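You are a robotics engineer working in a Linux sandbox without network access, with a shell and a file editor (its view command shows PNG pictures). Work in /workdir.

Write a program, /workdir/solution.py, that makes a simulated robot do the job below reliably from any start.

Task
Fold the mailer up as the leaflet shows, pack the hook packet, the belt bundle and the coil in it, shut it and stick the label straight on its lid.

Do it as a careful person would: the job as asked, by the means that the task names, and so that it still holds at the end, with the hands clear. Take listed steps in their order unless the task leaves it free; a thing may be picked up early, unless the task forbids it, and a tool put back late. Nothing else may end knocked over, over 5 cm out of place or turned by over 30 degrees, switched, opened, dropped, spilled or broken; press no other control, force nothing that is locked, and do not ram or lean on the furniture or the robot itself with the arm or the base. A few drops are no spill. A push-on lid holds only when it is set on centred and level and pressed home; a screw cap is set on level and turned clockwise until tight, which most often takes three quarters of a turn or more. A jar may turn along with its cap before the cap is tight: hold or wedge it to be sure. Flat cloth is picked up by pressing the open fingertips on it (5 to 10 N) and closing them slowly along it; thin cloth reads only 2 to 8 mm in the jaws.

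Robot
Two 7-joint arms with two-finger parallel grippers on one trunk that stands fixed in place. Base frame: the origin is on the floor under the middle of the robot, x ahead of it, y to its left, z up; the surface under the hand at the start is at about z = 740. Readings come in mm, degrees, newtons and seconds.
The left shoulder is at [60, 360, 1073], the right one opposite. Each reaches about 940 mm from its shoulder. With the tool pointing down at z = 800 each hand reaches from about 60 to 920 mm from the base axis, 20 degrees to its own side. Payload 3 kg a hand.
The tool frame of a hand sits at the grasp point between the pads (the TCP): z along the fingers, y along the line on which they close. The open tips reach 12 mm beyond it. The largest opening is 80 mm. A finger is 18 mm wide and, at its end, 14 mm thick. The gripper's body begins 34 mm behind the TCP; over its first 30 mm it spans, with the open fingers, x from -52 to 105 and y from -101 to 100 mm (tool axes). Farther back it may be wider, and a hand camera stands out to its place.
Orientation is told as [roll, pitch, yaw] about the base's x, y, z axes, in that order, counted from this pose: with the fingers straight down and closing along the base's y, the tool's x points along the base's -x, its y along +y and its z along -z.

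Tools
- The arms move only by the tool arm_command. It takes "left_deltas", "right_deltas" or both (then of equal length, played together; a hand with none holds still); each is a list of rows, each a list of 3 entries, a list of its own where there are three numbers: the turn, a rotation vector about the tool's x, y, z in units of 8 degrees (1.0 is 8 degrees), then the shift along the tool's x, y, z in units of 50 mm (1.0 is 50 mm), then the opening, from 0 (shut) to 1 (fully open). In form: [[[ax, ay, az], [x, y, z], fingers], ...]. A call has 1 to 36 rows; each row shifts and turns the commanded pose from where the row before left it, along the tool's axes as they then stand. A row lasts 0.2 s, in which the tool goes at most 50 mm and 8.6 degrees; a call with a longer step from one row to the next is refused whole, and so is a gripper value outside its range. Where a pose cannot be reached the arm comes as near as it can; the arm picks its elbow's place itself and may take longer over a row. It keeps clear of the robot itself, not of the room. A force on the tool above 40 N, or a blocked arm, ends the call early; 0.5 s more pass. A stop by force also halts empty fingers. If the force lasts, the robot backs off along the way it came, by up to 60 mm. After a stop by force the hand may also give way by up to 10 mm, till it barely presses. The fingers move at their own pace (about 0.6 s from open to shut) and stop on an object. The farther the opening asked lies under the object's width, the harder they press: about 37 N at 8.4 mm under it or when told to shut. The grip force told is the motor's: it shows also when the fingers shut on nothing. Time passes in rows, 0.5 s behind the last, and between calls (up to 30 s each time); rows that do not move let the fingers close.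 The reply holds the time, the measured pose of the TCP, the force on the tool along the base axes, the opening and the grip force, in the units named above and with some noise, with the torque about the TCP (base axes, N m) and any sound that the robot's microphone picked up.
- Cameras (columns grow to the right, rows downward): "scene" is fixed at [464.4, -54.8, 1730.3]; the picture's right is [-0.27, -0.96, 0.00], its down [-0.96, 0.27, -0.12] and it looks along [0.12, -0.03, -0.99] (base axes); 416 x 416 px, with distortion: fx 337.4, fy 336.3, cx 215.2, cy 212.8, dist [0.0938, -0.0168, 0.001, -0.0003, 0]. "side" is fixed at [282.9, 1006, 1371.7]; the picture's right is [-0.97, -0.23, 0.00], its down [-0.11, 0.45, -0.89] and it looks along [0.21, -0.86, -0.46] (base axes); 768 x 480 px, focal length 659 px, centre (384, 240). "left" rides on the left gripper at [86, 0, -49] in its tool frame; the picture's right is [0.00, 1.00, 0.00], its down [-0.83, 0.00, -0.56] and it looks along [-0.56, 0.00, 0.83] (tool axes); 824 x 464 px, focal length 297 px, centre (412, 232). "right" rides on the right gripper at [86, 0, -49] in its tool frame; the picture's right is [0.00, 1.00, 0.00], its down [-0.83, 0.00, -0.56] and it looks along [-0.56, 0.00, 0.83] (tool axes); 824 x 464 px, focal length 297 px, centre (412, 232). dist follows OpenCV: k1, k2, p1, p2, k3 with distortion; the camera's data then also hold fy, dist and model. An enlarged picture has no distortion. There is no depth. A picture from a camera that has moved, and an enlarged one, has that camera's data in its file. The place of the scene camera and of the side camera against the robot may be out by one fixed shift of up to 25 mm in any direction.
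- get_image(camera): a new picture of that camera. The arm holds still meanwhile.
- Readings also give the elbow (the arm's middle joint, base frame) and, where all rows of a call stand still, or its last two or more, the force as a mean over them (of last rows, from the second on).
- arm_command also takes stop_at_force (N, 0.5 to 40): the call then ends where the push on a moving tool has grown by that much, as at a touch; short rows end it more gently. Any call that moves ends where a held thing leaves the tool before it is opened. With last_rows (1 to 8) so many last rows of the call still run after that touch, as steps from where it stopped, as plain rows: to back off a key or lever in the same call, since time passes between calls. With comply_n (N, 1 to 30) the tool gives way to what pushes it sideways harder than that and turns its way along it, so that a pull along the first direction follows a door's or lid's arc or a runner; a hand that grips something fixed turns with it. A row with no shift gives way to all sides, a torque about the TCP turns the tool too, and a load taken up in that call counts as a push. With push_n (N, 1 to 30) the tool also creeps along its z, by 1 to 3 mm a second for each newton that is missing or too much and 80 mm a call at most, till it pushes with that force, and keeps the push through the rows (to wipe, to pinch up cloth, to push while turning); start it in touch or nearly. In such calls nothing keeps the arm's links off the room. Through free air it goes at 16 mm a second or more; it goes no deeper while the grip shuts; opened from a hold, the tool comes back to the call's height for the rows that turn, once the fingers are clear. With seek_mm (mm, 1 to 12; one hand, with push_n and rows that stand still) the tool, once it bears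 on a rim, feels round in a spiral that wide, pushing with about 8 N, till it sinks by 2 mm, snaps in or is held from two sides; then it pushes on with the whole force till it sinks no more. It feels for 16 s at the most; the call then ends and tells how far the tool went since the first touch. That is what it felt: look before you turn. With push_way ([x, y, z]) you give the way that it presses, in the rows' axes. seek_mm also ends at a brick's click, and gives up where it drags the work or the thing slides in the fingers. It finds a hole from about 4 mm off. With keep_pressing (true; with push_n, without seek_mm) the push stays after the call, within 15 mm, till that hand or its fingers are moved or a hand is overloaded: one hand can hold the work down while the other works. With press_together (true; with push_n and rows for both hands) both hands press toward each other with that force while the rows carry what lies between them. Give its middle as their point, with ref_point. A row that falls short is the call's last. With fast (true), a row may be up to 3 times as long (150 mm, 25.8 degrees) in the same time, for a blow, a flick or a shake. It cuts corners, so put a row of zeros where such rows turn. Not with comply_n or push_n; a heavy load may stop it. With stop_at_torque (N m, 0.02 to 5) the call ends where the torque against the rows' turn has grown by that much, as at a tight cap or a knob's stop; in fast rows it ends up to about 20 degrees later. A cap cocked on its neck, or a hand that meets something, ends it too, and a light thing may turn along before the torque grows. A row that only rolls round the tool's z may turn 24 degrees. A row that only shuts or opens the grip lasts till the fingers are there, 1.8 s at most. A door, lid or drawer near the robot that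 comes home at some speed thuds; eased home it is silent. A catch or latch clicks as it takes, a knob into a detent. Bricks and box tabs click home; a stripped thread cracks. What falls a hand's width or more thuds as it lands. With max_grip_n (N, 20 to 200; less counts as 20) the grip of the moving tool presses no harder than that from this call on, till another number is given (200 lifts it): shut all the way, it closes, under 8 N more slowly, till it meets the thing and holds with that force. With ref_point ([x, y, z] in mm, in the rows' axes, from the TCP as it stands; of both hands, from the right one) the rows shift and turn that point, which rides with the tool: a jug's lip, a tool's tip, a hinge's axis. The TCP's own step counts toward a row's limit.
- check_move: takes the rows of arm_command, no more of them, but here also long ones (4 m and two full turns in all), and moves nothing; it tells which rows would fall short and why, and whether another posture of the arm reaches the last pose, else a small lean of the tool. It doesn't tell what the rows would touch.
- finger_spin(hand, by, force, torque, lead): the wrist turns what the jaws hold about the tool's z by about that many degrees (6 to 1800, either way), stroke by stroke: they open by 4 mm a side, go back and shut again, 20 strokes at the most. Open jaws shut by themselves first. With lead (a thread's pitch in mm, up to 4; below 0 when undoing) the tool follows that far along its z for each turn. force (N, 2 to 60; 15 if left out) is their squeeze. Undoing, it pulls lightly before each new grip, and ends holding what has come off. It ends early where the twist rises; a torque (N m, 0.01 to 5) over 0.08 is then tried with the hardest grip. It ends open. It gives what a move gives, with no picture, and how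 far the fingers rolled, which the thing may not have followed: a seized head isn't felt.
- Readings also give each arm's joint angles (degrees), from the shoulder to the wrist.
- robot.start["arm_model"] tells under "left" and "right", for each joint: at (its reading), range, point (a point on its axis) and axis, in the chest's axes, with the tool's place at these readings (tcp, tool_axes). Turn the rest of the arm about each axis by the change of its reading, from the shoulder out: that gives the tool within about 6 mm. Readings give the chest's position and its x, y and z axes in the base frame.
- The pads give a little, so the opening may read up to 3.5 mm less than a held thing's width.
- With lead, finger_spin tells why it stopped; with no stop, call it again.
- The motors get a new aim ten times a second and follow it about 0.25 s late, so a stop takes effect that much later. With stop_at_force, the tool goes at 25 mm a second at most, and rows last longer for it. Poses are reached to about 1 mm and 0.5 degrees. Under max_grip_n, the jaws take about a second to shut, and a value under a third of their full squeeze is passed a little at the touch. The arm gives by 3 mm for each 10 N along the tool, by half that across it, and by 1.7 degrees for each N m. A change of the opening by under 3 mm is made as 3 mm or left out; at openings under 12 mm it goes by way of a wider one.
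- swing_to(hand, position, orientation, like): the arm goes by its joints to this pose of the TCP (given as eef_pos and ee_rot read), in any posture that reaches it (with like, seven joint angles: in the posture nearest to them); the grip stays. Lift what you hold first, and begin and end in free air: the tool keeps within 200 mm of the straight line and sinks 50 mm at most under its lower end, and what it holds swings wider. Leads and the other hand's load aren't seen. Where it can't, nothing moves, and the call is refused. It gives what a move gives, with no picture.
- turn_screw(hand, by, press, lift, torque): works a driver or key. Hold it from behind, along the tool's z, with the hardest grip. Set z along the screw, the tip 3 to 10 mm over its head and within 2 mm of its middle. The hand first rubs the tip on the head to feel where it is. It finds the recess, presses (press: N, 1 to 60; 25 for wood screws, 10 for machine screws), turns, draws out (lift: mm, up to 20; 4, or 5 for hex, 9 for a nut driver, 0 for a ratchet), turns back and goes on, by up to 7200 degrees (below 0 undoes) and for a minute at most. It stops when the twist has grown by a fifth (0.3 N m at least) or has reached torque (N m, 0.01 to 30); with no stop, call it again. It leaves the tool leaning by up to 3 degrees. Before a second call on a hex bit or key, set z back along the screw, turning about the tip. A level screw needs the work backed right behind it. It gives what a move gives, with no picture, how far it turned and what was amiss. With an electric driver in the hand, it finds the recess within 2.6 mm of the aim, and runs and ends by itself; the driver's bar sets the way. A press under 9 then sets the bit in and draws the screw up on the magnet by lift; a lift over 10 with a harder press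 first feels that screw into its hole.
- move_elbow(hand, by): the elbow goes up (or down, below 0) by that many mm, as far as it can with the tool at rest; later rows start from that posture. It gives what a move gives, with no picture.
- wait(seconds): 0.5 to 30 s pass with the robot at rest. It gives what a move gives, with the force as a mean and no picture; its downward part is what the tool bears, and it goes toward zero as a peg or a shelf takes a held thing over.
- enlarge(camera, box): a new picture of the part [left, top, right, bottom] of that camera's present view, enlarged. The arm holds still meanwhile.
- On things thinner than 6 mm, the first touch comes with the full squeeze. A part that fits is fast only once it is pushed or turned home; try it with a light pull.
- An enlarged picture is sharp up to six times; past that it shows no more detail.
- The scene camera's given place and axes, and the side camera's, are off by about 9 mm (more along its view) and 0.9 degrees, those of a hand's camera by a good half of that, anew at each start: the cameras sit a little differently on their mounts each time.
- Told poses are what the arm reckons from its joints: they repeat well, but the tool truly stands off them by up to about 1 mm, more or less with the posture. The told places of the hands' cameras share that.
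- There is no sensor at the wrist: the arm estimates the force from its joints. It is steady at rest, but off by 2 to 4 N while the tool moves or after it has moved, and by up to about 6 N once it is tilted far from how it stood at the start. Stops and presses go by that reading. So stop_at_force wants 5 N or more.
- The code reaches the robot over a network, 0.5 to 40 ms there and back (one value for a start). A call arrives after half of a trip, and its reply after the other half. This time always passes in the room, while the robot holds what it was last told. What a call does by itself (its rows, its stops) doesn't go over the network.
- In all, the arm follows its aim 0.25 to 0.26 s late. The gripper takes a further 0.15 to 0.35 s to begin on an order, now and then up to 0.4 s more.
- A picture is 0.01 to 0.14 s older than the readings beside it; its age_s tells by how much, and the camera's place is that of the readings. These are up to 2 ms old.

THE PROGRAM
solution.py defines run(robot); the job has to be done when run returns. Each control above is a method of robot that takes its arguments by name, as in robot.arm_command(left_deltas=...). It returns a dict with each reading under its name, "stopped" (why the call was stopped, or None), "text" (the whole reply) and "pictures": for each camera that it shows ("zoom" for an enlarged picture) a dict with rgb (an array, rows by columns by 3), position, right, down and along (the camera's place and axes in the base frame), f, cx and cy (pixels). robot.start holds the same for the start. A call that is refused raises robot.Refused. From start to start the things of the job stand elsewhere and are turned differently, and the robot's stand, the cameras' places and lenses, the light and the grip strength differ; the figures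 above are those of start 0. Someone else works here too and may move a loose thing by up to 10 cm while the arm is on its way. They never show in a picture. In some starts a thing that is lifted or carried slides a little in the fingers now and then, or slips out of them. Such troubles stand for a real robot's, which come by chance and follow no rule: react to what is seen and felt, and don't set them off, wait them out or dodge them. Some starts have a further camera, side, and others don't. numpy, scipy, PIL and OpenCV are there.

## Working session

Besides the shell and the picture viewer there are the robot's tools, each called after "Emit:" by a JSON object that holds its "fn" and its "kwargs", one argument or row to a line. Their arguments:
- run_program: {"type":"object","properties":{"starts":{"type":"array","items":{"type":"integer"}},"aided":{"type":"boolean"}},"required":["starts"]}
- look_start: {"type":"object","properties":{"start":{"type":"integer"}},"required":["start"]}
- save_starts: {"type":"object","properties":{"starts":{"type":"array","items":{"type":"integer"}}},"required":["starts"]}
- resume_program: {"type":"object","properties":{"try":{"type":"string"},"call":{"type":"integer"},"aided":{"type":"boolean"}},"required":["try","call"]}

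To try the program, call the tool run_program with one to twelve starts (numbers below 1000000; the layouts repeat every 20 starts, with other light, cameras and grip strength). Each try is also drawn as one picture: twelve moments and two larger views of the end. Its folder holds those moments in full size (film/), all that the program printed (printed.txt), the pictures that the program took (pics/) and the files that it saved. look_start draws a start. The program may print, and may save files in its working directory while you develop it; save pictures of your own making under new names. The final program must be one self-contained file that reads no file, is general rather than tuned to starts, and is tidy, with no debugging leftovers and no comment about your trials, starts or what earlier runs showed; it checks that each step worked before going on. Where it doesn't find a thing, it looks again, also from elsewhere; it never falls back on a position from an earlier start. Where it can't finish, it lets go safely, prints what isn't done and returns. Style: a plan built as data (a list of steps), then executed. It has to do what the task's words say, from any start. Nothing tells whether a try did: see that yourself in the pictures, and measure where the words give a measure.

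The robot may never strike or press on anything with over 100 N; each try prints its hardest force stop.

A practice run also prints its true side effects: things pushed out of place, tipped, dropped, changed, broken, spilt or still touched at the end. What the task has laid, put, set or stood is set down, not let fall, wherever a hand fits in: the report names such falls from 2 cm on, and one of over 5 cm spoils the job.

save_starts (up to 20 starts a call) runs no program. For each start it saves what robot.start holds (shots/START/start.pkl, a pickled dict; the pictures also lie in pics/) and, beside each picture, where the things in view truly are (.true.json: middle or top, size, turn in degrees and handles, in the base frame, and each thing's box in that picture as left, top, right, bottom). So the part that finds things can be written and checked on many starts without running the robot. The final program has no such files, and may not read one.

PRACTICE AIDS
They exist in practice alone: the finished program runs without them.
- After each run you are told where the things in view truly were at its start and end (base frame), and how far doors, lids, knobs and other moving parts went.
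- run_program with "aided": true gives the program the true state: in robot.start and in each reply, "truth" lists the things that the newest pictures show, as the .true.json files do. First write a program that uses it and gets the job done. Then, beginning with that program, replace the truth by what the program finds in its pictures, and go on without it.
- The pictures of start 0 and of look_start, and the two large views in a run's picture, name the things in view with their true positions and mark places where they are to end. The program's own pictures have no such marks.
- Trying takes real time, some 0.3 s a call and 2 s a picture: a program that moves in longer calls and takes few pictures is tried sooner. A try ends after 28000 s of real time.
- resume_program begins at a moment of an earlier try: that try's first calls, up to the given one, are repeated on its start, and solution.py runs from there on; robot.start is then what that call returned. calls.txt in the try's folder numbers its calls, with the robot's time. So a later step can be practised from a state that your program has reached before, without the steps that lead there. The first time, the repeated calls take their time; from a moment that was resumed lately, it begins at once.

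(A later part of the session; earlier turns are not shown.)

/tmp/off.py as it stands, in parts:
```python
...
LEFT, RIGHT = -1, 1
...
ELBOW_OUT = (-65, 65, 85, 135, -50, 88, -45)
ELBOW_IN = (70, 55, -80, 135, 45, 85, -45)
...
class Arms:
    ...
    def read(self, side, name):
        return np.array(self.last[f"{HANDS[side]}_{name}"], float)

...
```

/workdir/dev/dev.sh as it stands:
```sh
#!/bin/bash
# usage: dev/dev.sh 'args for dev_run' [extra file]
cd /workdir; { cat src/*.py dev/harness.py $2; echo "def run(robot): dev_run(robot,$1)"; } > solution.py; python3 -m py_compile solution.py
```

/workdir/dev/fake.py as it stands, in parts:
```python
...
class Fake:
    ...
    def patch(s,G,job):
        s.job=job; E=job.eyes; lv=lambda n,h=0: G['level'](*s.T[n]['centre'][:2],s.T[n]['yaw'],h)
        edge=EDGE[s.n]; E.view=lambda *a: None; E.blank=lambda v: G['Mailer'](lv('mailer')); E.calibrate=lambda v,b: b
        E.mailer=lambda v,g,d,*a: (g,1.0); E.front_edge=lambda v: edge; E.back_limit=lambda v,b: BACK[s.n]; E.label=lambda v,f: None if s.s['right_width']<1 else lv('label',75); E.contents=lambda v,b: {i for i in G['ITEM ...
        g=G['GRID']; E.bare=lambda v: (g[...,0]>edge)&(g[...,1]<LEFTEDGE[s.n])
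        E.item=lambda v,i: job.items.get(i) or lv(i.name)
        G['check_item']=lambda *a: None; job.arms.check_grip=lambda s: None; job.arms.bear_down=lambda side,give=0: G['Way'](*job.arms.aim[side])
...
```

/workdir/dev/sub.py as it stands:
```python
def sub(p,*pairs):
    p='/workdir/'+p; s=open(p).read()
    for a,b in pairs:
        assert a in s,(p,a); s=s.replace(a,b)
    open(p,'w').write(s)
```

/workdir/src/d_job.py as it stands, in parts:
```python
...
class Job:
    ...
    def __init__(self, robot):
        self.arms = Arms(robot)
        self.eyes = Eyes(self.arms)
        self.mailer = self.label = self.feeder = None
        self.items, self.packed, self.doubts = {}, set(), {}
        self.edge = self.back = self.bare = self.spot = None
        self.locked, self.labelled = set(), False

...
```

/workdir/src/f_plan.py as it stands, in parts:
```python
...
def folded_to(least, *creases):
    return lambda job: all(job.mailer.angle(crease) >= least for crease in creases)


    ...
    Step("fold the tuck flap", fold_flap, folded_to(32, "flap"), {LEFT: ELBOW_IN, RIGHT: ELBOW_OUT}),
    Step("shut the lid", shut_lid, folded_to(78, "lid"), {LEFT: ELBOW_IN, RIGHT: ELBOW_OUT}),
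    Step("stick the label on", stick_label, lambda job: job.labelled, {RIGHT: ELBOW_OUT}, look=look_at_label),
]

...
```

```bash
cd /workdir; python3 - <<'E'
exec(open('/workdir/dev/sub.py').read())
sub('src/d_job.py',('self.locked, self.labelled = set(), False','self.locked, self.label_slid, self.labelled = set(), 0.0, False'))
sub('src/f_plan.py',('folded_to(78, "lid"), {LEFT: ELBOW_IN, RIGHT: ELBOW_OUT}),','folded_to(78, "lid"), {LEFT: ELBOW_IN, RIGHT: ELBOW_OUT}, tries=4),'),
('lambda job: job.labelled, {RIGHT: ELBOW_OUT}, look=look_at_label),','lambda job: job.labelled, {RIGHT: ELBOW_OUT},\n         tries=4, look=look_at_label),'))
E
dev/dev.sh ''; timeout 400 python3 dev/fake.py 4 19 2>&1 | tail -12 | cut -c1-200; dev/dev.sh 'truth_folds=False'
```

```text
    def run(robot): dev_run(robot,)
                    ~~~~~~~^^^^^^^^
  File "/workdir/solution.py", line 1850, in dev_run
    R.tag=step.name; log('== %d %s'%(index,step.name)); carry_out(job,step)
                                                        ~~~~~~~~~^^^^^^^^^^
  File "/workdir/solution.py", line 1740, in carry_out
    step.act(job)
    ~~~~~~~~^^^^^
  File "/workdir/solution.py", line 965, in survey
    job.back = eyes.back_limit(views, job.mailer, job.items.values())
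               ~~~~~~~~~~~~~~~^^^^^^^^^^^^^^^^^^^^^^^^^^^^^^^^^^^^^^^
TypeError: Fake.patch.<locals>.<lambda>() takes 2 positional arguments but 3 were given
```

```bash
cd /workdir; grep -n "back_limit" dev/fake.py | cut -c1-250; sed -i 's/back_limit=lambda v,b:/back_limit=lambda v,b,i:/; s/back_limit=lambda views,blank:/back_limit=lambda views,blank,i:/' dev/fake.py; dev/dev.sh ''; timeout 400 python3 dev/fake.py 4 19 2>&1 | tail -12 | cut -c1-200; dev/dev.sh 'truth_folds=False'
```

```text
21:        E.mailer=lambda v,g,d,*a: (g,1.0); E.front_edge=lambda v: edge; E.back_limit=lambda v,b: BACK[s.n]; E.label=lambda v,f: None if s.s['right_width']<1 else lv('label',75); E.contents=lambda v,b: {i for i in G['ITEMS'] if i in job.packed or a
ok to step 16
4 robot time 754 spot (np.int64(460), -10)
ok to step 16
19 robot time 770 spot (np.int64(460), -10)
```

Emit:
{"fn": "run_program", "kwargs": {
  "starts": [60,61,62,64,66,67,71,72,74,76,78,79],
  "aided": true
}}

```text
start 60: the program ran to its end; ended at 908 s after 364 calls; force stops 0; side effects: none; picture: runs/086_start60/film.png
truly, at the start (base frame, mm): mailer middle [458.0, -29.0, 741.0], turned -102.0 degrees; hook packet middle [670.0, 162.0, 748.0], turned -180.0 degrees; mailer inside top [462.0, -30.0, 743.0], turned -102.0 degrees; belt bundle middle [433.0, 276.0, 748.0], turned 98.0 degrees; coil middle [629.0, 255.0, 748.0], turned -105.0 degrees; label middle [618.0, -351.0, 815.0], turned -90.0 degrees; mailer right back ear middle [518.0, -168.0, 741.0], turned to 0.0 degrees (shut 90.0, open 0.0); mailer right outer wall middle [430.0, -164.0, 741.0], turned to -0.0 degrees (shut 90.0, open 0.0); mailer right lid wing middle [605.0, -180.0, 741.0], turned to 0.0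 degrees (shut 90.0, open 0.0); mailer right wall top middle [422.0, -201.0, 741.0], turned to 0.0 degrees (shut 90.0, open 0.0); mailer back wall middle [545.0, -47.0, 741.0], turned to -0.0 degrees (shut 90.0, open 0.0); mailer right inner wall middle [414.0, -238.0, 741.0], turned to 0.0 degrees (shut 90.0, open 0.0); mailer lid middle [630.0, -65.0, 741.0], turned to -0.0 degrees (shut 90.0, open 0.0); mailer right front ear middle [347.0, -133.0, 741.0], turned to -0.0 degrees (shut 90.0, open 0.0); label feeder middle [656.0, -351.0, 777.0], turned -90.0 degrees; mailer left inner wall middle [501.0, 179.0, 741.0], turned to 0.0 degrees (shut 90.0, open 0.0)
truly, at the end (base frame, mm): mailer middle [448.0, -12.0, 741.0], turned -92.0 degrees; hook packet middle [451.0, -16.0, 751.0], turned 179.0 degrees; mailer inside top [452.0, -12.0, 743.0], turned -92.0 degrees; belt bundle middle [450.0, -70.0, 751.0], turned 146.0 degrees; coil middle [450.0, 42.0, 751.0], turned -59.0 degrees; label middle [447.0, -34.0, 810.0], turned -92.0 degrees; mailer lid middle [448.0, -12.0, 808.0], turned to 91.5 degrees (shut 90.0, open 0.0); mailer right wall top middle [445.0, -112.0, 811.0], turned to 84.0 degrees (shut 90.0, open 0.0); mailer left wall top middle [451.0, 88.0, 811.0], turned to 88.2 degrees (shut 90.0, open 0.0); mailer right lid wing middle [447.0, -103.0, 783.0], turned to 93.8 degrees (shut 90.0, open 0.0); mailer back wall middle [501.0, -14.0, 776.0], turned to 91.0 degrees (shut 90.0, open 0.0); mailer front wall middle [394.0, -11.0, 776.0], turned to 89.3 degrees (shut 90.0, open 0.0); mailer tuck flap middle [397.0, -11.0, 775.0], turned to 88.1 degrees (shut 90.0, open 0.0); mailer right inner wall middle [445.0, -109.0, 777.0], turned to 95.3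 degrees (shut 90.0, open 0.0); mailer right outer wall middle [445.0, -116.0, 776.0], turned to 89.6 degrees (shut 90.0, open 0.0); mailer right front ear middle [414.0, -111.0, 775.0], turned to 89.5 degrees (shut 90.0, open 0.0)
truly, parts that move: mailer right back ear turns from 90 (shut) to 0 (open) degrees: 0 at the start, -61.9 to 146.1 on the way, 89.5 at the end; mailer right outer wall turns from 90 (shut) to 0 (open) degrees: -0 at the start, -3.7 to 90.3 on the way, 89.6 at the end; mailer right lid wing turns from 90 (shut) to 0 (open) degrees: 0 at the start, 0 to 159.5 on the way, 93.8 at the end; mailer right wall top turns from 90 (shut) to 0 (open) degrees: 0 at the start, -0.7 to 99.1 on the way, 84 at the end; mailer back wall turns from 90 (shut) to 0 (open) degrees: -0 at the start, -1 to 92.6 on the way, 91 at the end; mailer right inner wall turns from 90 (shut) to 0 (open) degrees: 0 at the start, 0 to 109.1 on the way, 95.3 at the end; mailer lid turns from 90 (shut) to 0 (open) degrees: -0 at the start, -41 to 91.5 on the way, 91.5 at the end; mailer right front ear turns from 90 (shut) to 0 (open) degrees: -0 at the start, -0.2 to 165.2 on the way, 89.5 at the end
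ok to step 16

start 61: the program ran to its end; ended at 970 s after 390 calls; force stops 0; side effects: none; picture: runs/086_start61/film.png
truly, at the start (base frame, mm): mailer middle [466.0, -123.0, 741.0], turned -63.0 degrees; hook packet middle [448.0, 198.0, 748.0], turned -96.0 degrees; mailer inside top [469.0, -121.0, 743.0], turned -63.0 degrees; belt bundle middle [645.0, 270.0, 748.0], turned -29.0 degrees; coil middle [549.0, 214.0, 748.0], turned 22.0 degrees; label middle [628.0, -425.0, 815.0], turned -108.0 degrees; mailer right outer wall middle [529.0, -245.0, 741.0], turned to -0.0 degrees (shut 90.0, open 0.0); mailer right front ear middle [445.0, -273.0, 741.0], turned to -0.0 degrees (shut 90.0, open 0.0); mailer right wall top middle [546.0, -279.0, 741.0], turned to 0.0 degrees (shut 90.0, open 0.0); mailer right back ear middle [600.0, -193.0, 741.0], turned to 0.0 degrees (shut 90.0, open 0.0); mailer front wall middle [387.0, -163.0, 741.0], turned to 0.0 degrees (shut 90.0, open 0.0); mailer right inner wall middle [564.0, -312.0, 741.0], turned to 0.0 degrees (shut 90.0, open 0.0); mailer back wall middle [545.0, -82.0, 741.0], turned to -0.0 degrees (shut 90.0, open 0.0); mailer right lid wing middle [675.0, -147.0, 741.0], turned to 0.0 degrees (shut 90.0, open 0.0); mailer lid middle [622.0, -42.0, 741.0], turned to -0.0 degrees (shut 90.0, open 0.0); mailer left lid wing middle [568.0, 62.0, 741.0], turned to 0.0 degrees (shut 90.0, open 0.0)
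truly, at the end (base frame, mm): mailer middle [457.0, -12.0, 741.0], turned -93.0 degrees; hook packet middle [458.0, -16.0, 751.0], turned -3.0 degrees; mailer inside top [461.0, -12.0, 743.0], turned -93.0 degrees; belt bundle middle [454.0, -72.0, 751.0], turned 12.0 degrees; coil middle [461.0, 44.0, 751.0], turned 64.0 degrees; label middle [455.0, -32.0, 810.0], turned -93.0 degrees; mailer lid middle [457.0, -12.0, 808.0], turned to 91.5 degrees (shut 90.0, open 0.0); mailer right wall top middle [452.0, -112.0, 811.0], turned to 82.3 degrees (shut 90.0, open 0.0); mailer left wall top middle [462.0, 88.0, 811.0], turned to 84.9 degrees (shut 90.0, open 0.0); mailer right lid wing middle [455.0, -103.0, 783.0], turned to 92.8 degrees (shut 90.0, open 0.0); mailer back wall middle [510.0, -14.0, 776.0], turned to 91.0 degrees (shut 90.0, open 0.0); mailer front wall middle [403.0, -9.0, 776.0], turned to 89.3 degrees (shut 90.0, open 0.0); mailer tuck flap middle [406.0, -9.0, 775.0], turned to 88.1 degrees (shut 90.0, open 0.0); mailer right inner wall middle [453.0, -108.0, 777.0], turned to 97.1 degrees (shut 90.0, open 0.0); mailer right outer wall middle [452.0, -115.0, 776.0], turned to 89.6 degrees (shut 90.0, open 0.0); mailer right front ear middle [422.0, -110.0, 775.0], turned to 89.5 degrees (shut 90.0, open 0.0)
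truly, parts that move: mailer right outer wall turns from 90 (shut) to 0 (open) degrees: -0 at the start, -5.3 to 90.3 on the way, 89.6 at the end; mailer right front ear turns from 90 (shut) to 0 (open) degrees: -0 at the start, -0 to 162.7 on the way, 89.5 at the end; mailer right wall top turns from 90 (shut) to 0 (open) degrees: 0 at the start, -0.7 to 99.3 on the way, 82.3 at the end; mailer right back ear turns from 90 (shut) to 0 (open) degrees: 0 at the start, -64.4 to 148.3 on the way, 89.5 at the end; mailer front wall turns from 90 (shut) to 0 (open) degrees: 0 at the start, 0 to 127.2 on the way, 89.3 at the end; mailer right inner wall turns from 90 (shut) to 0 (open) degrees: 0 at the start, 0 to 109.7 on the way, 97.1 at the end; mailer back wall turns from 90 (shut) to 0 (open) degrees: -0 at the start, -0.7 to 91.1 on the way, 91 at the end; mailer right lid wing turns from 90 (shut) to 0 (open) degrees: 0 at the start, 0 to 158.9 on the way, 92.8 at the end
Trouble at 'fold the front wall up': stopped in row 8 (right hand): the held thing left the tool; the commanded pose is now the measured one
ok to step 16

start 62: the program ran to its end; ended at 925 s after 369 calls; force stops 1, the hardest at 40 N; side effects: none; picture: runs/086_start62/film.png
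truly, at the start (base frame, mm): mailer middle [483.0, 18.0, 741.0], turned -113.0 degrees; hook packet middle [561.0, 451.0, 748.0], turned 102.0 degrees; mailer inside top [487.0, 16.0, 743.0], turned -113.0 degrees; belt bundle middle [370.0, 337.0, 748.0], turned -117.0 degrees; coil middle [482.0, 321.0, 748.0], turned 93.0 degrees; label middle [527.0, -330.0, 815.0], turned -123.0 degrees; mailer lid middle [644.0, -51.0, 741.0], turned to -0.0 degrees (shut 90.0, open 0.0); mailer right lid wing middle [598.0, -159.0, 741.0], turned to 0.0 degrees (shut 90.0, open 0.0); mailer tuck flap middle [721.0, -84.0, 741.0], turned to -0.0 degrees (shut 90.0, open 0.0); mailer back wall middle [565.0, -17.0, 741.0], turned to -0.0 degrees (shut 90.0, open 0.0); mailer right back ear middle [514.0, -130.0, 741.0], turned to 0.0 degrees (shut 90.0, open 0.0); mailer left inner wall middle [567.0, 214.0, 741.0], turned to 0.0 degrees (shut 90.0, open 0.0); leaflet middle [854.0, 63.0, 873.0], turned -70.0 degrees; mailer left front ear middle [452.0, 166.0, 741.0], turned to -0.0 degrees (shut 90.0, open 0.0); mailer left wall top middle [552.0, 180.0, 741.0], turned to 0.0 degrees (shut 90.0, open 0.0); mailer left lid wing middle [690.0, 57.0, 741.0], turned to 0.0 degrees (shut 90.0, open 0.0)
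truly, at the end (base frame, mm): mailer middle [458.0, -14.0, 741.0], turned -92.0 degrees; hook packet middle [458.0, -20.0, 751.0], turned 176.0 degrees; mailer inside top [462.0, -14.0, 743.0], turned -92.0 degrees; belt bundle middle [455.0, -74.0, 751.0], turned -75.0 degrees; coil middle [462.0, 38.0, 751.0], turned 136.0 degrees; label middle [454.0, -34.0, 810.0], turned -92.0 degrees; mailer lid middle [458.0, -14.0, 808.0], turned to 91.5 degrees (shut 90.0, open 0.0); mailer right wall top middle [454.0, -114.0, 811.0], turned to 83.3 degrees (shut 90.0, open 0.0); mailer left wall top middle [462.0, 86.0, 811.0], turned to 85.1 degrees (shut 90.0, open 0.0); mailer right lid wing middle [456.0, -105.0, 783.0], turned to 93.6 degrees (shut 90.0, open 0.0); mailer back wall middle [511.0, -16.0, 776.0], turned to 91.0 degrees (shut 90.0, open 0.0); mailer front wall middle [404.0, -12.0, 776.0], turned to 89.4 degrees (shut 90.0, open 0.0); mailer tuck flap middle [407.0, -12.0, 775.0], turned to 88.1 degrees (shut 90.0, open 0.0); mailer right inner wall middle [454.0, -110.0, 777.0], turned to 96.0 degrees (shut 90.0, open 0.0); mailer right outer wall middle [454.0, -118.0, 776.0], turned to 89.6 degrees (shut 90.0, open 0.0); mailer right front ear middle [424.0, -113.0, 775.0], turned to 89.5 degrees (shut 90.0, open 0.0)
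truly, parts that move: mailer lid turns from 90 (shut) to 0 (open) degrees: -0 at the start, -41.2 to 91.5 on the way, 91.5 at the end; mailer right lid wing turns from 90 (shut) to 0 (open) degrees: 0 at the start, -1.1 to 164.4 on the way, 93.6 at the end; mailer tuck flap turns from 90 (shut) to 0 (open) degrees: -0 at the start, -2 to 127.5 on the way, 88.1 at the end; mailer back wall turns from 90 (shut) to 0 (open) degrees: -0 at the start, -0.9 to 91.3 on the way, 91 at the end; mailer right back ear turns from 90 (shut) to 0 (open) degrees: 0 at the start, -65.6 to 148.5 on the way, 89.5 at the end; mailer left inner wall turns from 90 (shut) to 0 (open) degrees: 0 at the start, 0 to 108.1 on the way, 94.3 at the end; mailer left front ear turns from 90 (shut) to 0 (open) degrees: -0 at the start, -0.6 to 161.4 on the way, 89.5 at the end; mailer left wall top turns from 90 (shut) to 0 (open) degrees: 0 at the start, 0 to 99.1 on the way, 85.1 at the end
ok to step 16

start 64: the program ran to its end; ended at 901 s after 357 calls; force stops 0; side effects: none; picture: runs/086_start64/film.png
truly, at the start (base frame, mm): mailer middle [508.0, -65.0, 741.0], turned -108.0 degrees; hook packet middle [455.0, 245.0, 748.0], turned -6.0 degrees; mailer inside top [512.0, -67.0, 743.0], turned -108.0 degrees; belt bundle middle [403.0, 168.0, 748.0], turned -133.0 degrees; coil middle [605.0, 316.0, 748.0], turned 142.0 degrees; label middle [683.0, -401.0, 815.0], turned -91.0 degrees; mailer right back ear middle [551.0, -210.0, 741.0], turned to 0.0 degrees (shut 90.0, open 0.0); mailer right outer wall middle [464.0, -196.0, 741.0], turned to -0.0 degrees (shut 90.0, open 0.0); mailer right wall top middle [452.0, -232.0, 741.0], turned to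 0.0 degrees (shut 90.0, open 0.0); mailer back wall middle [592.0, -93.0, 741.0], turned to -0.0 degrees (shut 90.0, open 0.0); mailer right inner wall middle [440.0, -267.0, 741.0], turned to 0.0 degrees (shut 90.0, open 0.0); mailer right front ear middle [386.0, -155.0, 741.0], turned to -0.0 degrees (shut 90.0, open 0.0); mailer right lid wing middle [637.0, -232.0, 741.0], turned to 0.0 degrees (shut 90.0, open 0.0); mailer front wall middle [424.0, -37.0, 741.0], turned to 0.0 degrees (shut 90.0, open 0.0); mailer lid middle [674.0, -121.0, 741.0], turned to -0.0 degrees (shut 90.0, open 0.0); mailer left inner wall middle [576.0, 137.0, 741.0], turned to 0.0 degrees (shut 90.0, open 0.0)
truly, at the end (base frame, mm): mailer middle [457.0, -12.0, 741.0], turned -93.0 degrees; hook packet middle [459.0, -15.0, 751.0], turned -2.0 degrees; mailer inside top [461.0, -13.0, 743.0], turned -93.0 degrees; belt bundle middle [455.0, -70.0, 751.0], turned -91.0 degrees; coil middle [460.0, 43.0, 751.0], turned -173.0 degrees; label middle [454.0, -32.0, 810.0], turned -92.0 degrees; mailer lid middle [457.0, -12.0, 808.0], turned to 91.5 degrees (shut 90.0, open 0.0); mailer right wall top middle [452.0, -113.0, 811.0], turned to 83.1 degrees (shut 90.0, open 0.0); mailer left wall top middle [461.0, 88.0, 811.0], turned to 86.0 degrees (shut 90.0, open 0.0); mailer right lid wing middle [454.0, -103.0, 783.0], turned to 93.7 degrees (shut 90.0, open 0.0); mailer back wall middle [510.0, -15.0, 776.0], turned to 91.0 degrees (shut 90.0, open 0.0); mailer front wall middle [402.0, -10.0, 776.0], turned to 89.3 degrees (shut 90.0, open 0.0); mailer tuck flap middle [405.0, -10.0, 775.0], turned to 88.1 degrees (shut 90.0, open 0.0); mailer right inner wall middle [452.0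, -109.0, 777.0], turned to 96.3 degrees (shut 90.0, open 0.0); mailer right outer wall middle [452.0, -116.0, 776.0], turned to 89.6 degrees (shut 90.0, open 0.0); mailer right front ear middle [422.0, -111.0, 775.0], turned to 89.5 degrees (shut 90.0, open 0.0)
truly, parts that move: mailer right back ear turns from 90 (shut) to 0 (open) degrees: 0 at the start, -63.1 to 147.2 on the way, 89.5 at the end; mailer right outer wall turns from 90 (shut) to 0 (open) degrees: -0 at the start, -4.8 to 90.4 on the way, 89.6 at the end; mailer right wall top turns from 90 (shut) to 0 (open) degrees: 0 at the start, -0.7 to 99.3 on the way, 83.1 at the end; mailer back wall turns from 90 (shut) to 0 (open) degrees: -0 at the start, -0.6 to 91.1 on the way, 91 at the end; mailer right inner wall turns from 90 (shut) to 0 (open) degrees: 0 at the start, 0 to 109.8 on the way, 96.3 at the end; mailer right front ear turns from 90 (shut) to 0 (open) degrees: -0 at the start, -0.1 to 161.9 on the way, 89.5 at the end; mailer right lid wing turns from 90 (shut) to 0 (open) degrees: 0 at the start, -0.6 to 159.3 on the way, 93.7 at the end; mailer front wall turns from 90 (shut) to 0 (open) degrees: 0 at the start, 0 to 126.1 on the way, 89.3 at the end
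ok to step 16

start 66: the program ran to its end; ended at 970 s after 386 calls; force stops 0; side effects: none; picture: runs/086_start66/film.png
truly, at the start (base frame, mm): mailer middle [482.0, -62.0, 741.0], turned -152.0 degrees; hook packet middle [523.0, 196.0, 748.0], turned -39.0 degrees; mailer inside top [484.0, -66.0, 743.0], turned -152.0 degrees; belt bundle middle [402.0, 309.0, 748.0], turned -65.0 degrees; coil middle [346.0, 213.0, 748.0], turned 23.0 degrees; label middle [484.0, -450.0, 815.0], turned -63.0 degrees; mailer left front ear middle [551.0, 72.0, 741.0], turned to -0.0 degrees (shut 90.0, open 0.0); mailer lid middle [563.0, -218.0, 741.0], turned to -0.0 degrees (shut 90.0, open 0.0); mailer back wall middle [523.0, -141.0, 741.0], turned to -0.0 degrees (shut 90.0, open 0.0); mailer tuck flap middle [602.0, -291.0, 741.0], turned to -0.0 degrees (shut 90.0, open 0.0); mailer left lid wing middle [667.0, -163.0, 741.0], turned to 0.0 degrees (shut 90.0, open 0.0); mailer left back ear middle [632.0, -82.0, 741.0], turned to 0.0 degrees (shut 90.0, open 0.0); mailer right lid wing middle [459.0, -272.0, 741.0], turned to 0.0 degrees (shut 90.0, open 0.0); mailer left wall top middle [637.0, 19.0, 741.0], turned to 0.0 degrees (shut 90.0, open 0.0); mailer left inner wall middle [670.0, 37.0, 741.0], turned to 0.0 degrees (shut 90.0, open 0.0); mailer left outer wall middle [604.0, 2.0, 741.0], turned to -0.0 degrees (shut 90.0, open 0.0)
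truly, at the end (base frame, mm): mailer middle [449.0, -14.0, 741.0], turned -92.0 degrees; hook packet middle [452.0, -16.0, 751.0], turned 0.0 degrees; mailer inside top [453.0, -14.0, 743.0], turned -92.0 degrees; belt bundle middle [452.0, -71.0, 751.0], turned -19.0 degrees; coil middle [455.0, 42.0, 751.0], turned 68.0 degrees; label middle [450.0, -35.0, 810.0], turned -92.0 degrees; mailer lid middle [450.0, -14.0, 808.0], turned to 91.5 degrees (shut 90.0, open 0.0); mailer right wall top middle [446.0, -114.0, 811.0], turned to 83.5 degrees (shut 90.0, open 0.0); mailer left wall top middle [452.0, 86.0, 811.0], turned to 85.0 degrees (shut 90.0, open 0.0); mailer right lid wing middle [448.0, -104.0, 783.0], turned to 93.8 degrees (shut 90.0, open 0.0); mailer back wall middle [503.0, -15.0, 776.0], turned to 91.0 degrees (shut 90.0, open 0.0); mailer front wall middle [395.0, -12.0, 776.0], turned to 89.3 degrees (shut 90.0, open 0.0); mailer tuck flap middle [398.0, -12.0, 775.0], turned to 88.2 degrees (shut 90.0, open 0.0); mailer right inner wall middle [446.0, -110.0, 777.0], turned to 95.9 degrees (shut 90.0, open 0.0); mailer right outer wall middle [446.0, -117.0, 776.0], turned to 89.6 degrees (shut 90.0, open 0.0); mailer right front ear middle [416.0, -113.0, 775.0], turned to 89.5 degrees (shut 90.0, open 0.0)
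truly, parts that move: mailer left front ear turns from 90 (shut) to 0 (open) degrees: -0 at the start, -0 to 161.5 on the way, 89.5 at the end; mailer lid turns from 90 (shut) to 0 (open) degrees: -0 at the start, -41.4 to 91.5 on the way, 91.5 at the end; mailer back wall turns from 90 (shut) to 0 (open) degrees: -0 at the start, -0.9 to 91.3 on the way, 91 at the end; mailer tuck flap turns from 90 (shut) to 0 (open) degrees: -0 at the start, -0 to 132 on the way, 88.2 at the end; mailer left lid wing turns from 90 (shut) to 0 (open) degrees: 0 at the start, -1.5 to 164.2 on the way, 92.4 at the end; mailer left back ear turns from 90 (shut) to 0 (open) degrees: 0 at the start, -65.9 to 150.2 on the way, 89.5 at the end; mailer right lid wing turns from 90 (shut) to 0 (open) degrees: 0 at the start, -1.3 to 159.4 on the way, 93.8 at the end; mailer left wall top turns from 90 (shut) to 0 (open) degrees: 0 at the start, 0 to 99.2 on the way, 85 at the end
Trouble at 'shut the lid': stopped in row 4 (right hand): the held thing left the tool; the commanded pose is now the measured one
ok to step 16

start 67: the program ran to its end; ended at 1175 s after 472 calls; force stops 0; side effects: none; picture: runs/086_start67/film.png
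truly, at the start (base frame, mm): mailer middle [653.0, -45.0, 741.0], turned 113.0 degrees; hook packet middle [442.0, 185.0, 748.0], turned -47.0 degrees; mailer inside top [650.0, -47.0, 743.0], turned 113.0 degrees; belt bundle middle [582.0, 383.0, 748.0], turned 8.0 degrees; coil middle [428.0, 304.0, 748.0], turned -32.0 degrees; label middle [710.0, -361.0, 815.0], turned -85.0 degrees; mailer back wall middle [572.0, -80.0, 741.0], turned to -0.0 degrees (shut 90.0, open 0.0); mailer lid middle [492.0, -113.0, 741.0], turned to -0.0 degrees (shut 90.0, open 0.0); mailer left back ear middle [621.0, -193.0, 741.0], turned to 0.0 degrees (shut 90.0, open 0.0); mailer left lid wing middle [537.0, -222.0, 741.0], turned to 0.0 degrees (shut 90.0, open 0.0); mailer right inner wall middle [571.0, 151.0, 741.0], turned to 0.0 degrees (shut 90.0, open 0.0); mailer left outer wall middle [707.0, -173.0, 741.0], turned to -0.0 degrees (shut 90.0, open 0.0); mailer tuck flap middle [415.0, -145.0, 741.0], turned to -0.0 degrees (shut 90.0, open 0.0); mailer right back ear middle [525.0, 35.0, 741.0], turned to 0.0 degrees (shut 90.0, open 0.0); mailer right lid wing middle [446.0, -5.0, 741.0], turned to 0.0 degrees (shut 90.0, open 0.0); mailer right wall top middle [585.0, 117.0, 741.0], turned to 0.0 degrees (shut 90.0, open 0.0)
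truly, at the end (base frame, mm): mailer middle [459.0, -13.0, 741.0], turned -92.0 degrees; hook packet middle [461.0, -16.0, 751.0], turned -2.0 degrees; mailer inside top [463.0, -13.0, 743.0], turned -92.0 degrees; belt bundle middle [459.0, -68.0, 751.0], turned 51.0 degrees; coil middle [461.0, 41.0, 751.0], turned 10.0 degrees; label middle [458.0, -33.0, 810.0], turned -91.0 degrees; mailer lid middle [459.0, -13.0, 808.0], turned to 91.4 degrees (shut 90.0, open 0.0); mailer right wall top middle [456.0, -113.0, 811.0], turned to 83.1 degrees (shut 90.0, open 0.0); mailer left wall top middle [462.0, 87.0, 811.0], turned to 84.2 degrees (shut 90.0, open 0.0); mailer back wall middle [512.0, -14.0, 776.0], turned to 91.0 degrees (shut 90.0, open 0.0); mailer right lid wing middle [458.0, -105.0, 783.0], turned to 90.7 degrees (shut 90.0, open 0.0); mailer tuck flap middle [407.0, -11.0, 775.0], turned to 88.3 degrees (shut 90.0, open 0.0); mailer front wall middle [404.0, -11.0, 776.0], turned to 89.3 degrees (shut 90.0, open 0.0); mailer right inner wall middle [456.0, -109.0, 777.0], turned to 96.2 degrees (shut 90.0, open 0.0); mailer right outer wall middle [456.0, -116.0, 776.0], turned to 89.6 degrees (shut 90.0, open 0.0); mailer right front ear middle [425.0, -112.0, 775.0], turned to 89.5 degrees (shut 90.0, open 0.0)
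truly, parts that move: mailer back wall turns from 90 (shut) to 0 (open) degrees: -0 at the start, -0.2 to 92.6 on the way, 91 at the end; mailer lid turns from 90 (shut) to 0 (open) degrees: -0 at the start, -40.6 to 91.5 on the way, 91.4 at the end; mailer left back ear turns from 90 (shut) to 0 (open) degrees: 0 at the start, -63 to 149 on the way, 89.5 at the end; mailer left lid wing turns from 90 (shut) to 0 (open) degrees: 0 at the start, -1.6 to 162.1 on the way, 94.6 at the end; mailer right inner wall turns from 90 (shut) to 0 (open) degrees: 0 at the start, -0.1 to 109.7 on the way, 96.2 at the end; mailer left outer wall turns from 90 (shut) to 0 (open) degrees: -0 at the start, -0.7 to 90.3 on the way, 89.6 at the end; mailer tuck flap turns from 90 (shut) to 0 (open) degrees: -0 at the start, -1 to 130.8 on the way, 88.3 at the end; mailer right back ear turns from 90 (shut) to 0 (open) degrees: 0 at the start, -63 to 149.8 on the way, 89.5 at the end
Trouble at 'fold the front wall up': there is no card in the fingers
Trouble at 'fold the front wall up': there is no card in the fingers
Trouble at 'fold the front wall up': there is no card in the fingers
ok to step 16

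start 71: the program ran to its end; ended at 936 s after 381 calls; force stops 0; side effects: none; picture: runs/086_start71/film.png
truly, at the start (base frame, mm): mailer middle [454.0, 48.0, 741.0], turned -94.0 degrees; hook packet middle [637.0, 293.0, 748.0], turned -105.0 degrees; mailer inside top [458.0, 48.0, 743.0], turned -94.0 degrees; belt bundle middle [368.0, 273.0, 748.0], turned -110.0 degrees; coil middle [513.0, 370.0, 748.0], turned -172.0 degrees; label middle [586.0, -205.0, 815.0], turned -79.0 degrees; mailer left inner wall middle [469.0, 261.0, 741.0], turned to 0.0 degrees (shut 90.0, open 0.0); mailer right outer wall middle [445.0, -90.0, 741.0], turned to -0.0 degrees (shut 90.0, open 0.0); mailer right back ear middle [533.0, -81.0, 741.0], turned to 0.0 degrees (shut 90.0, open 0.0); mailer left wall top middle [467.0, 224.0, 741.0], turned to 0.0 degrees (shut 90.0, open 0.0); mailer right wall top middle [442.0, -127.0, 741.0], turned to 0.0 degrees (shut 90.0, open 0.0); mailer right inner wall middle [440.0, -164.0, 741.0], turned to 0.0 degrees (shut 90.0, open 0.0); mailer back wall middle [543.0, 42.0, 741.0], turned to -0.0 degrees (shut 90.0, open 0.0); mailer right front ear middle [359.0, -69.0, 741.0], turned to -0.0 degrees (shut 90.0, open 0.0); label feeder middle [623.0, -198.0, 777.0], turned -79.0 degrees; mailer right lid wing middle [621.0, -81.0, 741.0], turned to 0.0 degrees (shut 90.0, open 0.0)
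truly, at the end (base frame, mm): mailer middle [446.0, 48.0, 741.0], turned -94.0 degrees; hook packet middle [446.0, 45.0, 751.0], turned -3.0 degrees; mailer inside top [450.0, 48.0, 743.0], turned -94.0 degrees; belt bundle middle [443.0, -10.0, 751.0], turned -41.0 degrees; coil middle [450.0, 101.0, 751.0], turned -127.0 degrees; label middle [446.0, 27.0, 810.0], turned -94.0 degrees; mailer lid middle [447.0, 48.0, 808.0], turned to 91.5 degrees (shut 90.0, open 0.0); mailer right wall top middle [440.0, -52.0, 811.0], turned to 83.0 degrees (shut 90.0, open 0.0); mailer left wall top middle [453.0, 148.0, 811.0], turned to 87.5 degrees (shut 90.0, open 0.0); mailer right lid wing middle [443.0, -42.0, 783.0], turned to 93.8 degrees (shut 90.0, open 0.0); mailer back wall middle [500.0, 44.0, 776.0], turned to 91.0 degrees (shut 90.0, open 0.0); mailer front wall middle [392.0, 51.0, 776.0], turned to 89.3 degrees (shut 90.0, open 0.0); mailer tuck flap middle [395.0, 51.0, 775.0], turned to 88.1 degrees (shut 90.0, open 0.0); mailer right inner wall middle [440.0, -48.0, 777.0], turned to 96.4 degrees (shut 90.0, open 0.0); mailer right outer wall middle [440.0, -56.0, 776.0], turned to 89.6 degrees (shut 90.0, open 0.0); mailer right front ear middle [410.0, -50.0, 775.0], turned to 89.5 degrees (shut 90.0, open 0.0)
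truly, parts that move: mailer left inner wall turns from 90 (shut) to 0 (open) degrees: 0 at the start, -0.1 to 110.1 on the way, 91.9 at the end; mailer right outer wall turns from 90 (shut) to 0 (open) degrees: -0 at the start, -3.8 to 90.4 on the way, 89.6 at the end; mailer right back ear turns from 90 (shut) to 0 (open) degrees: 0 at the start, -64.6 to 149.6 on the way, 89.5 at the end; mailer left wall top turns from 90 (shut) to 0 (open) degrees: 0 at the start, -0.1 to 99.1 on the way, 87.5 at the end; mailer right wall top turns from 90 (shut) to 0 (open) degrees: 0 at the start, -0.6 to 99.3 on the way, 83 at the end; mailer right inner wall turns from 90 (shut) to 0 (open) degrees: 0 at the start, 0 to 103.5 on the way, 96.4 at the end; mailer back wall turns from 90 (shut) to 0 (open) degrees: -0 at the start, -0.5 to 91.2 on the way, 91 at the end; mailer right front ear turns from 90 (shut) to 0 (open) degrees: -0 at the start, -0.1 to 162 on the way, 89.5 at the end
Trouble at 'pack the belt bundle': stopped in row 6 (left hand): the held thing left the tool; the commanded pose is now the measured one
ok to step 16

start 72: the program ran to its end; ended at 915 s after 361 calls; force stops 0; side effects: none; picture: runs/086_start72/film.png
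truly, at the start (base frame, mm): mailer middle [588.0, 100.0, 741.0], turned -68.0 degrees; hook packet middle [556.0, 401.0, 748.0], turned -132.0 degrees; mailer inside top [591.0, 101.0, 743.0], turned -68.0 degrees; belt bundle middle [451.0, 482.0, 748.0], turned -175.0 degrees; coil middle [659.0, 426.0, 748.0], turned 76.0 degrees; label middle [487.0, -352.0, 815.0], turned -81.0 degrees; mailer right outer wall middle [639.0, -29.0, 741.0], turned to -0.0 degrees (shut 90.0, open 0.0); mailer right wall top middle [653.0, -64.0, 741.0], turned to 0.0 degrees (shut 90.0, open 0.0); mailer right front ear middle [552.0, -48.0, 741.0], turned to -0.0 degrees (shut 90.0, open 0.0); mailer right inner wall middle [666.0, -98.0, 741.0], turned to 0.0 degrees (shut 90.0, open 0.0); mailer right back ear middle [714.0, 17.0, 741.0], turned to 0.0 degrees (shut 90.0, open 0.0); mailer front wall middle [506.0, 67.0, 741.0], turned to 0.0 degrees (shut 90.0, open 0.0); mailer back wall middle [670.0, 132.0, 741.0], turned to -0.0 degrees (shut 90.0, open 0.0); mailer left inner wall middle [509.0, 298.0, 741.0], turned to 0.0 degrees (shut 90.0, open 0.0); mailer left wall top middle [523.0, 263.0, 741.0], turned to 0.0 degrees (shut 90.0, open 0.0); mailer right lid wing middle [794.0, 55.0, 741.0], turned to 0.0 degrees (shut 90.0, open 0.0)
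truly, at the end (base frame, mm): mailer middle [449.0, -13.0, 741.0], turned -92.0 degrees; hook packet middle [451.0, -14.0, 751.0], turned -1.0 degrees; mailer inside top [453.0, -13.0, 743.0], turned -92.0 degrees; belt bundle middle [451.0, -69.0, 751.0], turned -130.0 degrees; coil middle [451.0, 45.0, 751.0], turned 122.0 degrees; label middle [450.0, -33.0, 810.0], turned -92.0 degrees; mailer lid middle [450.0, -13.0, 808.0], turned to 91.5 degrees (shut 90.0, open 0.0); mailer right wall top middle [445.0, -113.0, 811.0], turned to 83.0 degrees (shut 90.0, open 0.0); mailer left wall top middle [453.0, 88.0, 811.0], turned to 85.6 degrees (shut 90.0, open 0.0); mailer right lid wing middle [447.0, -103.0, 783.0], turned to 92.8 degrees (shut 90.0, open 0.0); mailer back wall middle [503.0, -15.0, 776.0], turned to 91.0 degrees (shut 90.0, open 0.0); mailer front wall middle [395.0, -10.0, 776.0], turned to 89.3 degrees (shut 90.0, open 0.0); mailer tuck flap middle [398.0, -10.0, 775.0], turned to 88.1 degrees (shut 90.0, open 0.0); mailer right inner wall middle [445.0, -109.0, 777.0], turned to 96.3 degrees (shut 90.0, open 0.0); mailer right outer wall middle [445.0, -116.0, 776.0], turned to 89.6 degrees (shut 90.0, open 0.0); mailer right front ear middle [415.0, -111.0, 775.0], turned to 89.5 degrees (shut 90.0, open 0.0)
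truly, parts that move: mailer right outer wall turns from 90 (shut) to 0 (open) degrees: -0 at the start, -2.7 to 90.4 on the way, 89.6 at the end; mailer right wall top turns from 90 (shut) to 0 (open) degrees: 0 at the start, -0.6 to 99.1 on the way, 83 at the end; mailer right front ear turns from 90 (shut) to 0 (open) degrees: -0 at the start, -0.6 to 162.5 on the way, 89.5 at the end; mailer right inner wall turns from 90 (shut) to 0 (open) degrees: 0 at the start, 0 to 109.9 on the way, 96.3 at the end; mailer right back ear turns from 90 (shut) to 0 (open) degrees: 0 at the start, -60 to 150.2 on the way, 89.5 at the end; mailer front wall turns from 90 (shut) to 0 (open) degrees: 0 at the start, 0 to 125.8 on the way, 89.3 at the end; mailer back wall turns from 90 (shut) to 0 (open) degrees: -0 at the start, -0.8 to 91.1 on the way, 91 at the end; mailer left inner wall turns from 90 (shut) to 0 (open) degrees: 0 at the start, -0.2 to 110.3 on the way, 93.8 at the end
ok to step 16

start 74: the program ran to its end; ended at 989 s after 393 calls; force stops 0; side effects: none; picture: runs/086_start74/film.png
truly, at the start (base frame, mm): mailer middle [604.0, -7.0, 741.0], turned 156.0 degrees; hook packet middle [704.0, 199.0, 748.0], turned -134.0 degrees; mailer inside top [602.0, -11.0, 743.0], turned 156.0 degrees; belt bundle middle [597.0, 343.0, 748.0], turned 29.0 degrees; coil middle [433.0, 246.0, 748.0], turned 62.0 degrees; label middle [431.0, -437.0, 815.0], turned -127.0 degrees; mailer right front ear middle [526.0, 122.0, 741.0], turned to -0.0 degrees (shut 90.0, open 0.0); mailer lid middle [532.0, -168.0, 741.0], turned to -0.0 degrees (shut 90.0, open 0.0); mailer right inner wall middle [409.0, 79.0, 741.0], turned to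 0.0 degrees (shut 90.0, open 0.0); mailer right wall top middle [443.0, 64.0, 741.0], turned to 0.0 degrees (shut 90.0, open 0.0); mailer back wall middle [568.0, -88.0, 741.0], turned to -0.0 degrees (shut 90.0, open 0.0); mailer tuck flap middle [499.0, -244.0, 741.0], turned to -0.0 degrees (shut 90.0, open 0.0); mailer right lid wing middle [425.0, -120.0, 741.0], turned to 0.0 degrees (shut 90.0, open 0.0); mailer right outer wall middle [477.0, 49.0, 741.0], turned to -0.0 degrees (shut 90.0, open 0.0); mailer right back ear middle [455.0, -37.0, 741.0], turned to 0.0 degrees (shut 90.0, open 0.0); mailer left lid wing middle [640.0, -215.0, 741.0], turned to 0.0 degrees (shut 90.0, open 0.0)
truly, at the end (base frame, mm): mailer middle [467.0, -15.0, 741.0], turned -94.0 degrees; hook packet middle [464.0, -19.0, 751.0], turned -4.0 degrees; mailer inside top [471.0, -16.0, 743.0], turned -94.0 degrees; belt bundle middle [464.0, -73.0, 751.0], turned 72.0 degrees; coil middle [467.0, 38.0, 751.0], turned 102.0 degrees; label middle [468.0, -36.0, 810.0], turned -94.0 degrees; mailer lid middle [468.0, -15.0, 808.0], turned to 91.5 degrees (shut 90.0, open 0.0); mailer right wall top middle [460.0, -115.0, 811.0], turned to 83.7 degrees (shut 90.0, open 0.0); mailer left wall top middle [474.0, 85.0, 811.0], turned to 85.1 degrees (shut 90.0, open 0.0); mailer back wall middle [520.0, -19.0, 776.0], turned to 91.0 degrees (shut 90.0, open 0.0); mailer right lid wing middle [463.0, -107.0, 783.0], turned to 90.2 degrees (shut 90.0, open 0.0); mailer front wall middle [413.0, -12.0, 776.0], turned to 89.3 degrees (shut 90.0, open 0.0); mailer tuck flap middle [416.0, -12.0, 775.0], turned to 88.1 degrees (shut 90.0, open 0.0); mailer right inner wall middle [461.0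, -111.0, 777.0], turned to 95.6 degrees (shut 90.0, open 0.0); mailer right outer wall middle [460.0, -119.0, 776.0], turned to 89.6 degrees (shut 90.0, open 0.0); mailer right front ear middle [430.0, -113.0, 775.0], turned to 89.5 degrees (shut 90.0, open 0.0)
truly, parts that move: mailer right front ear turns from 90 (shut) to 0 (open) degrees: -0 at the start, -0 to 159.8 on the way, 89.5 at the end; mailer lid turns from 90 (shut) to 0 (open) degrees: -0 at the start, -41.5 to 91.5 on the way, 91.5 at the end; mailer right inner wall turns from 90 (shut) to 0 (open) degrees: 0 at the start, 0 to 109.1 on the way, 95.6 at the end; mailer right wall top turns from 90 (shut) to 0 (open) degrees: 0 at the start, -0.7 to 99.3 on the way, 83.7 at the end; mailer back wall turns from 90 (shut) to 0 (open) degrees: -0 at the start, -0.4 to 92.6 on the way, 91 at the end; mailer tuck flap turns from 90 (shut) to 0 (open) degrees: -0 at the start, -0.1 to 115 on the way, 88.1 at the end; mailer right lid wing turns from 90 (shut) to 0 (open) degrees: 0 at the start, -1.4 to 159.8 on the way, 90.2 at the end; mailer right outer wall turns from 90 (shut) to 0 (open) degrees: -0 at the start, -5.9 to 90.4 on the way, 89.6 at the end
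Trouble at 'pack the hook packet': stopped in row 21 (left hand): the held thing left the tool; the commanded pose is now the measured one
ok to step 16

start 76: the program ran to its end; ended at 1131 s after 421 calls; force stops 1, the hardest at 41 N; side effects: none; picture: runs/086_start76/film.png
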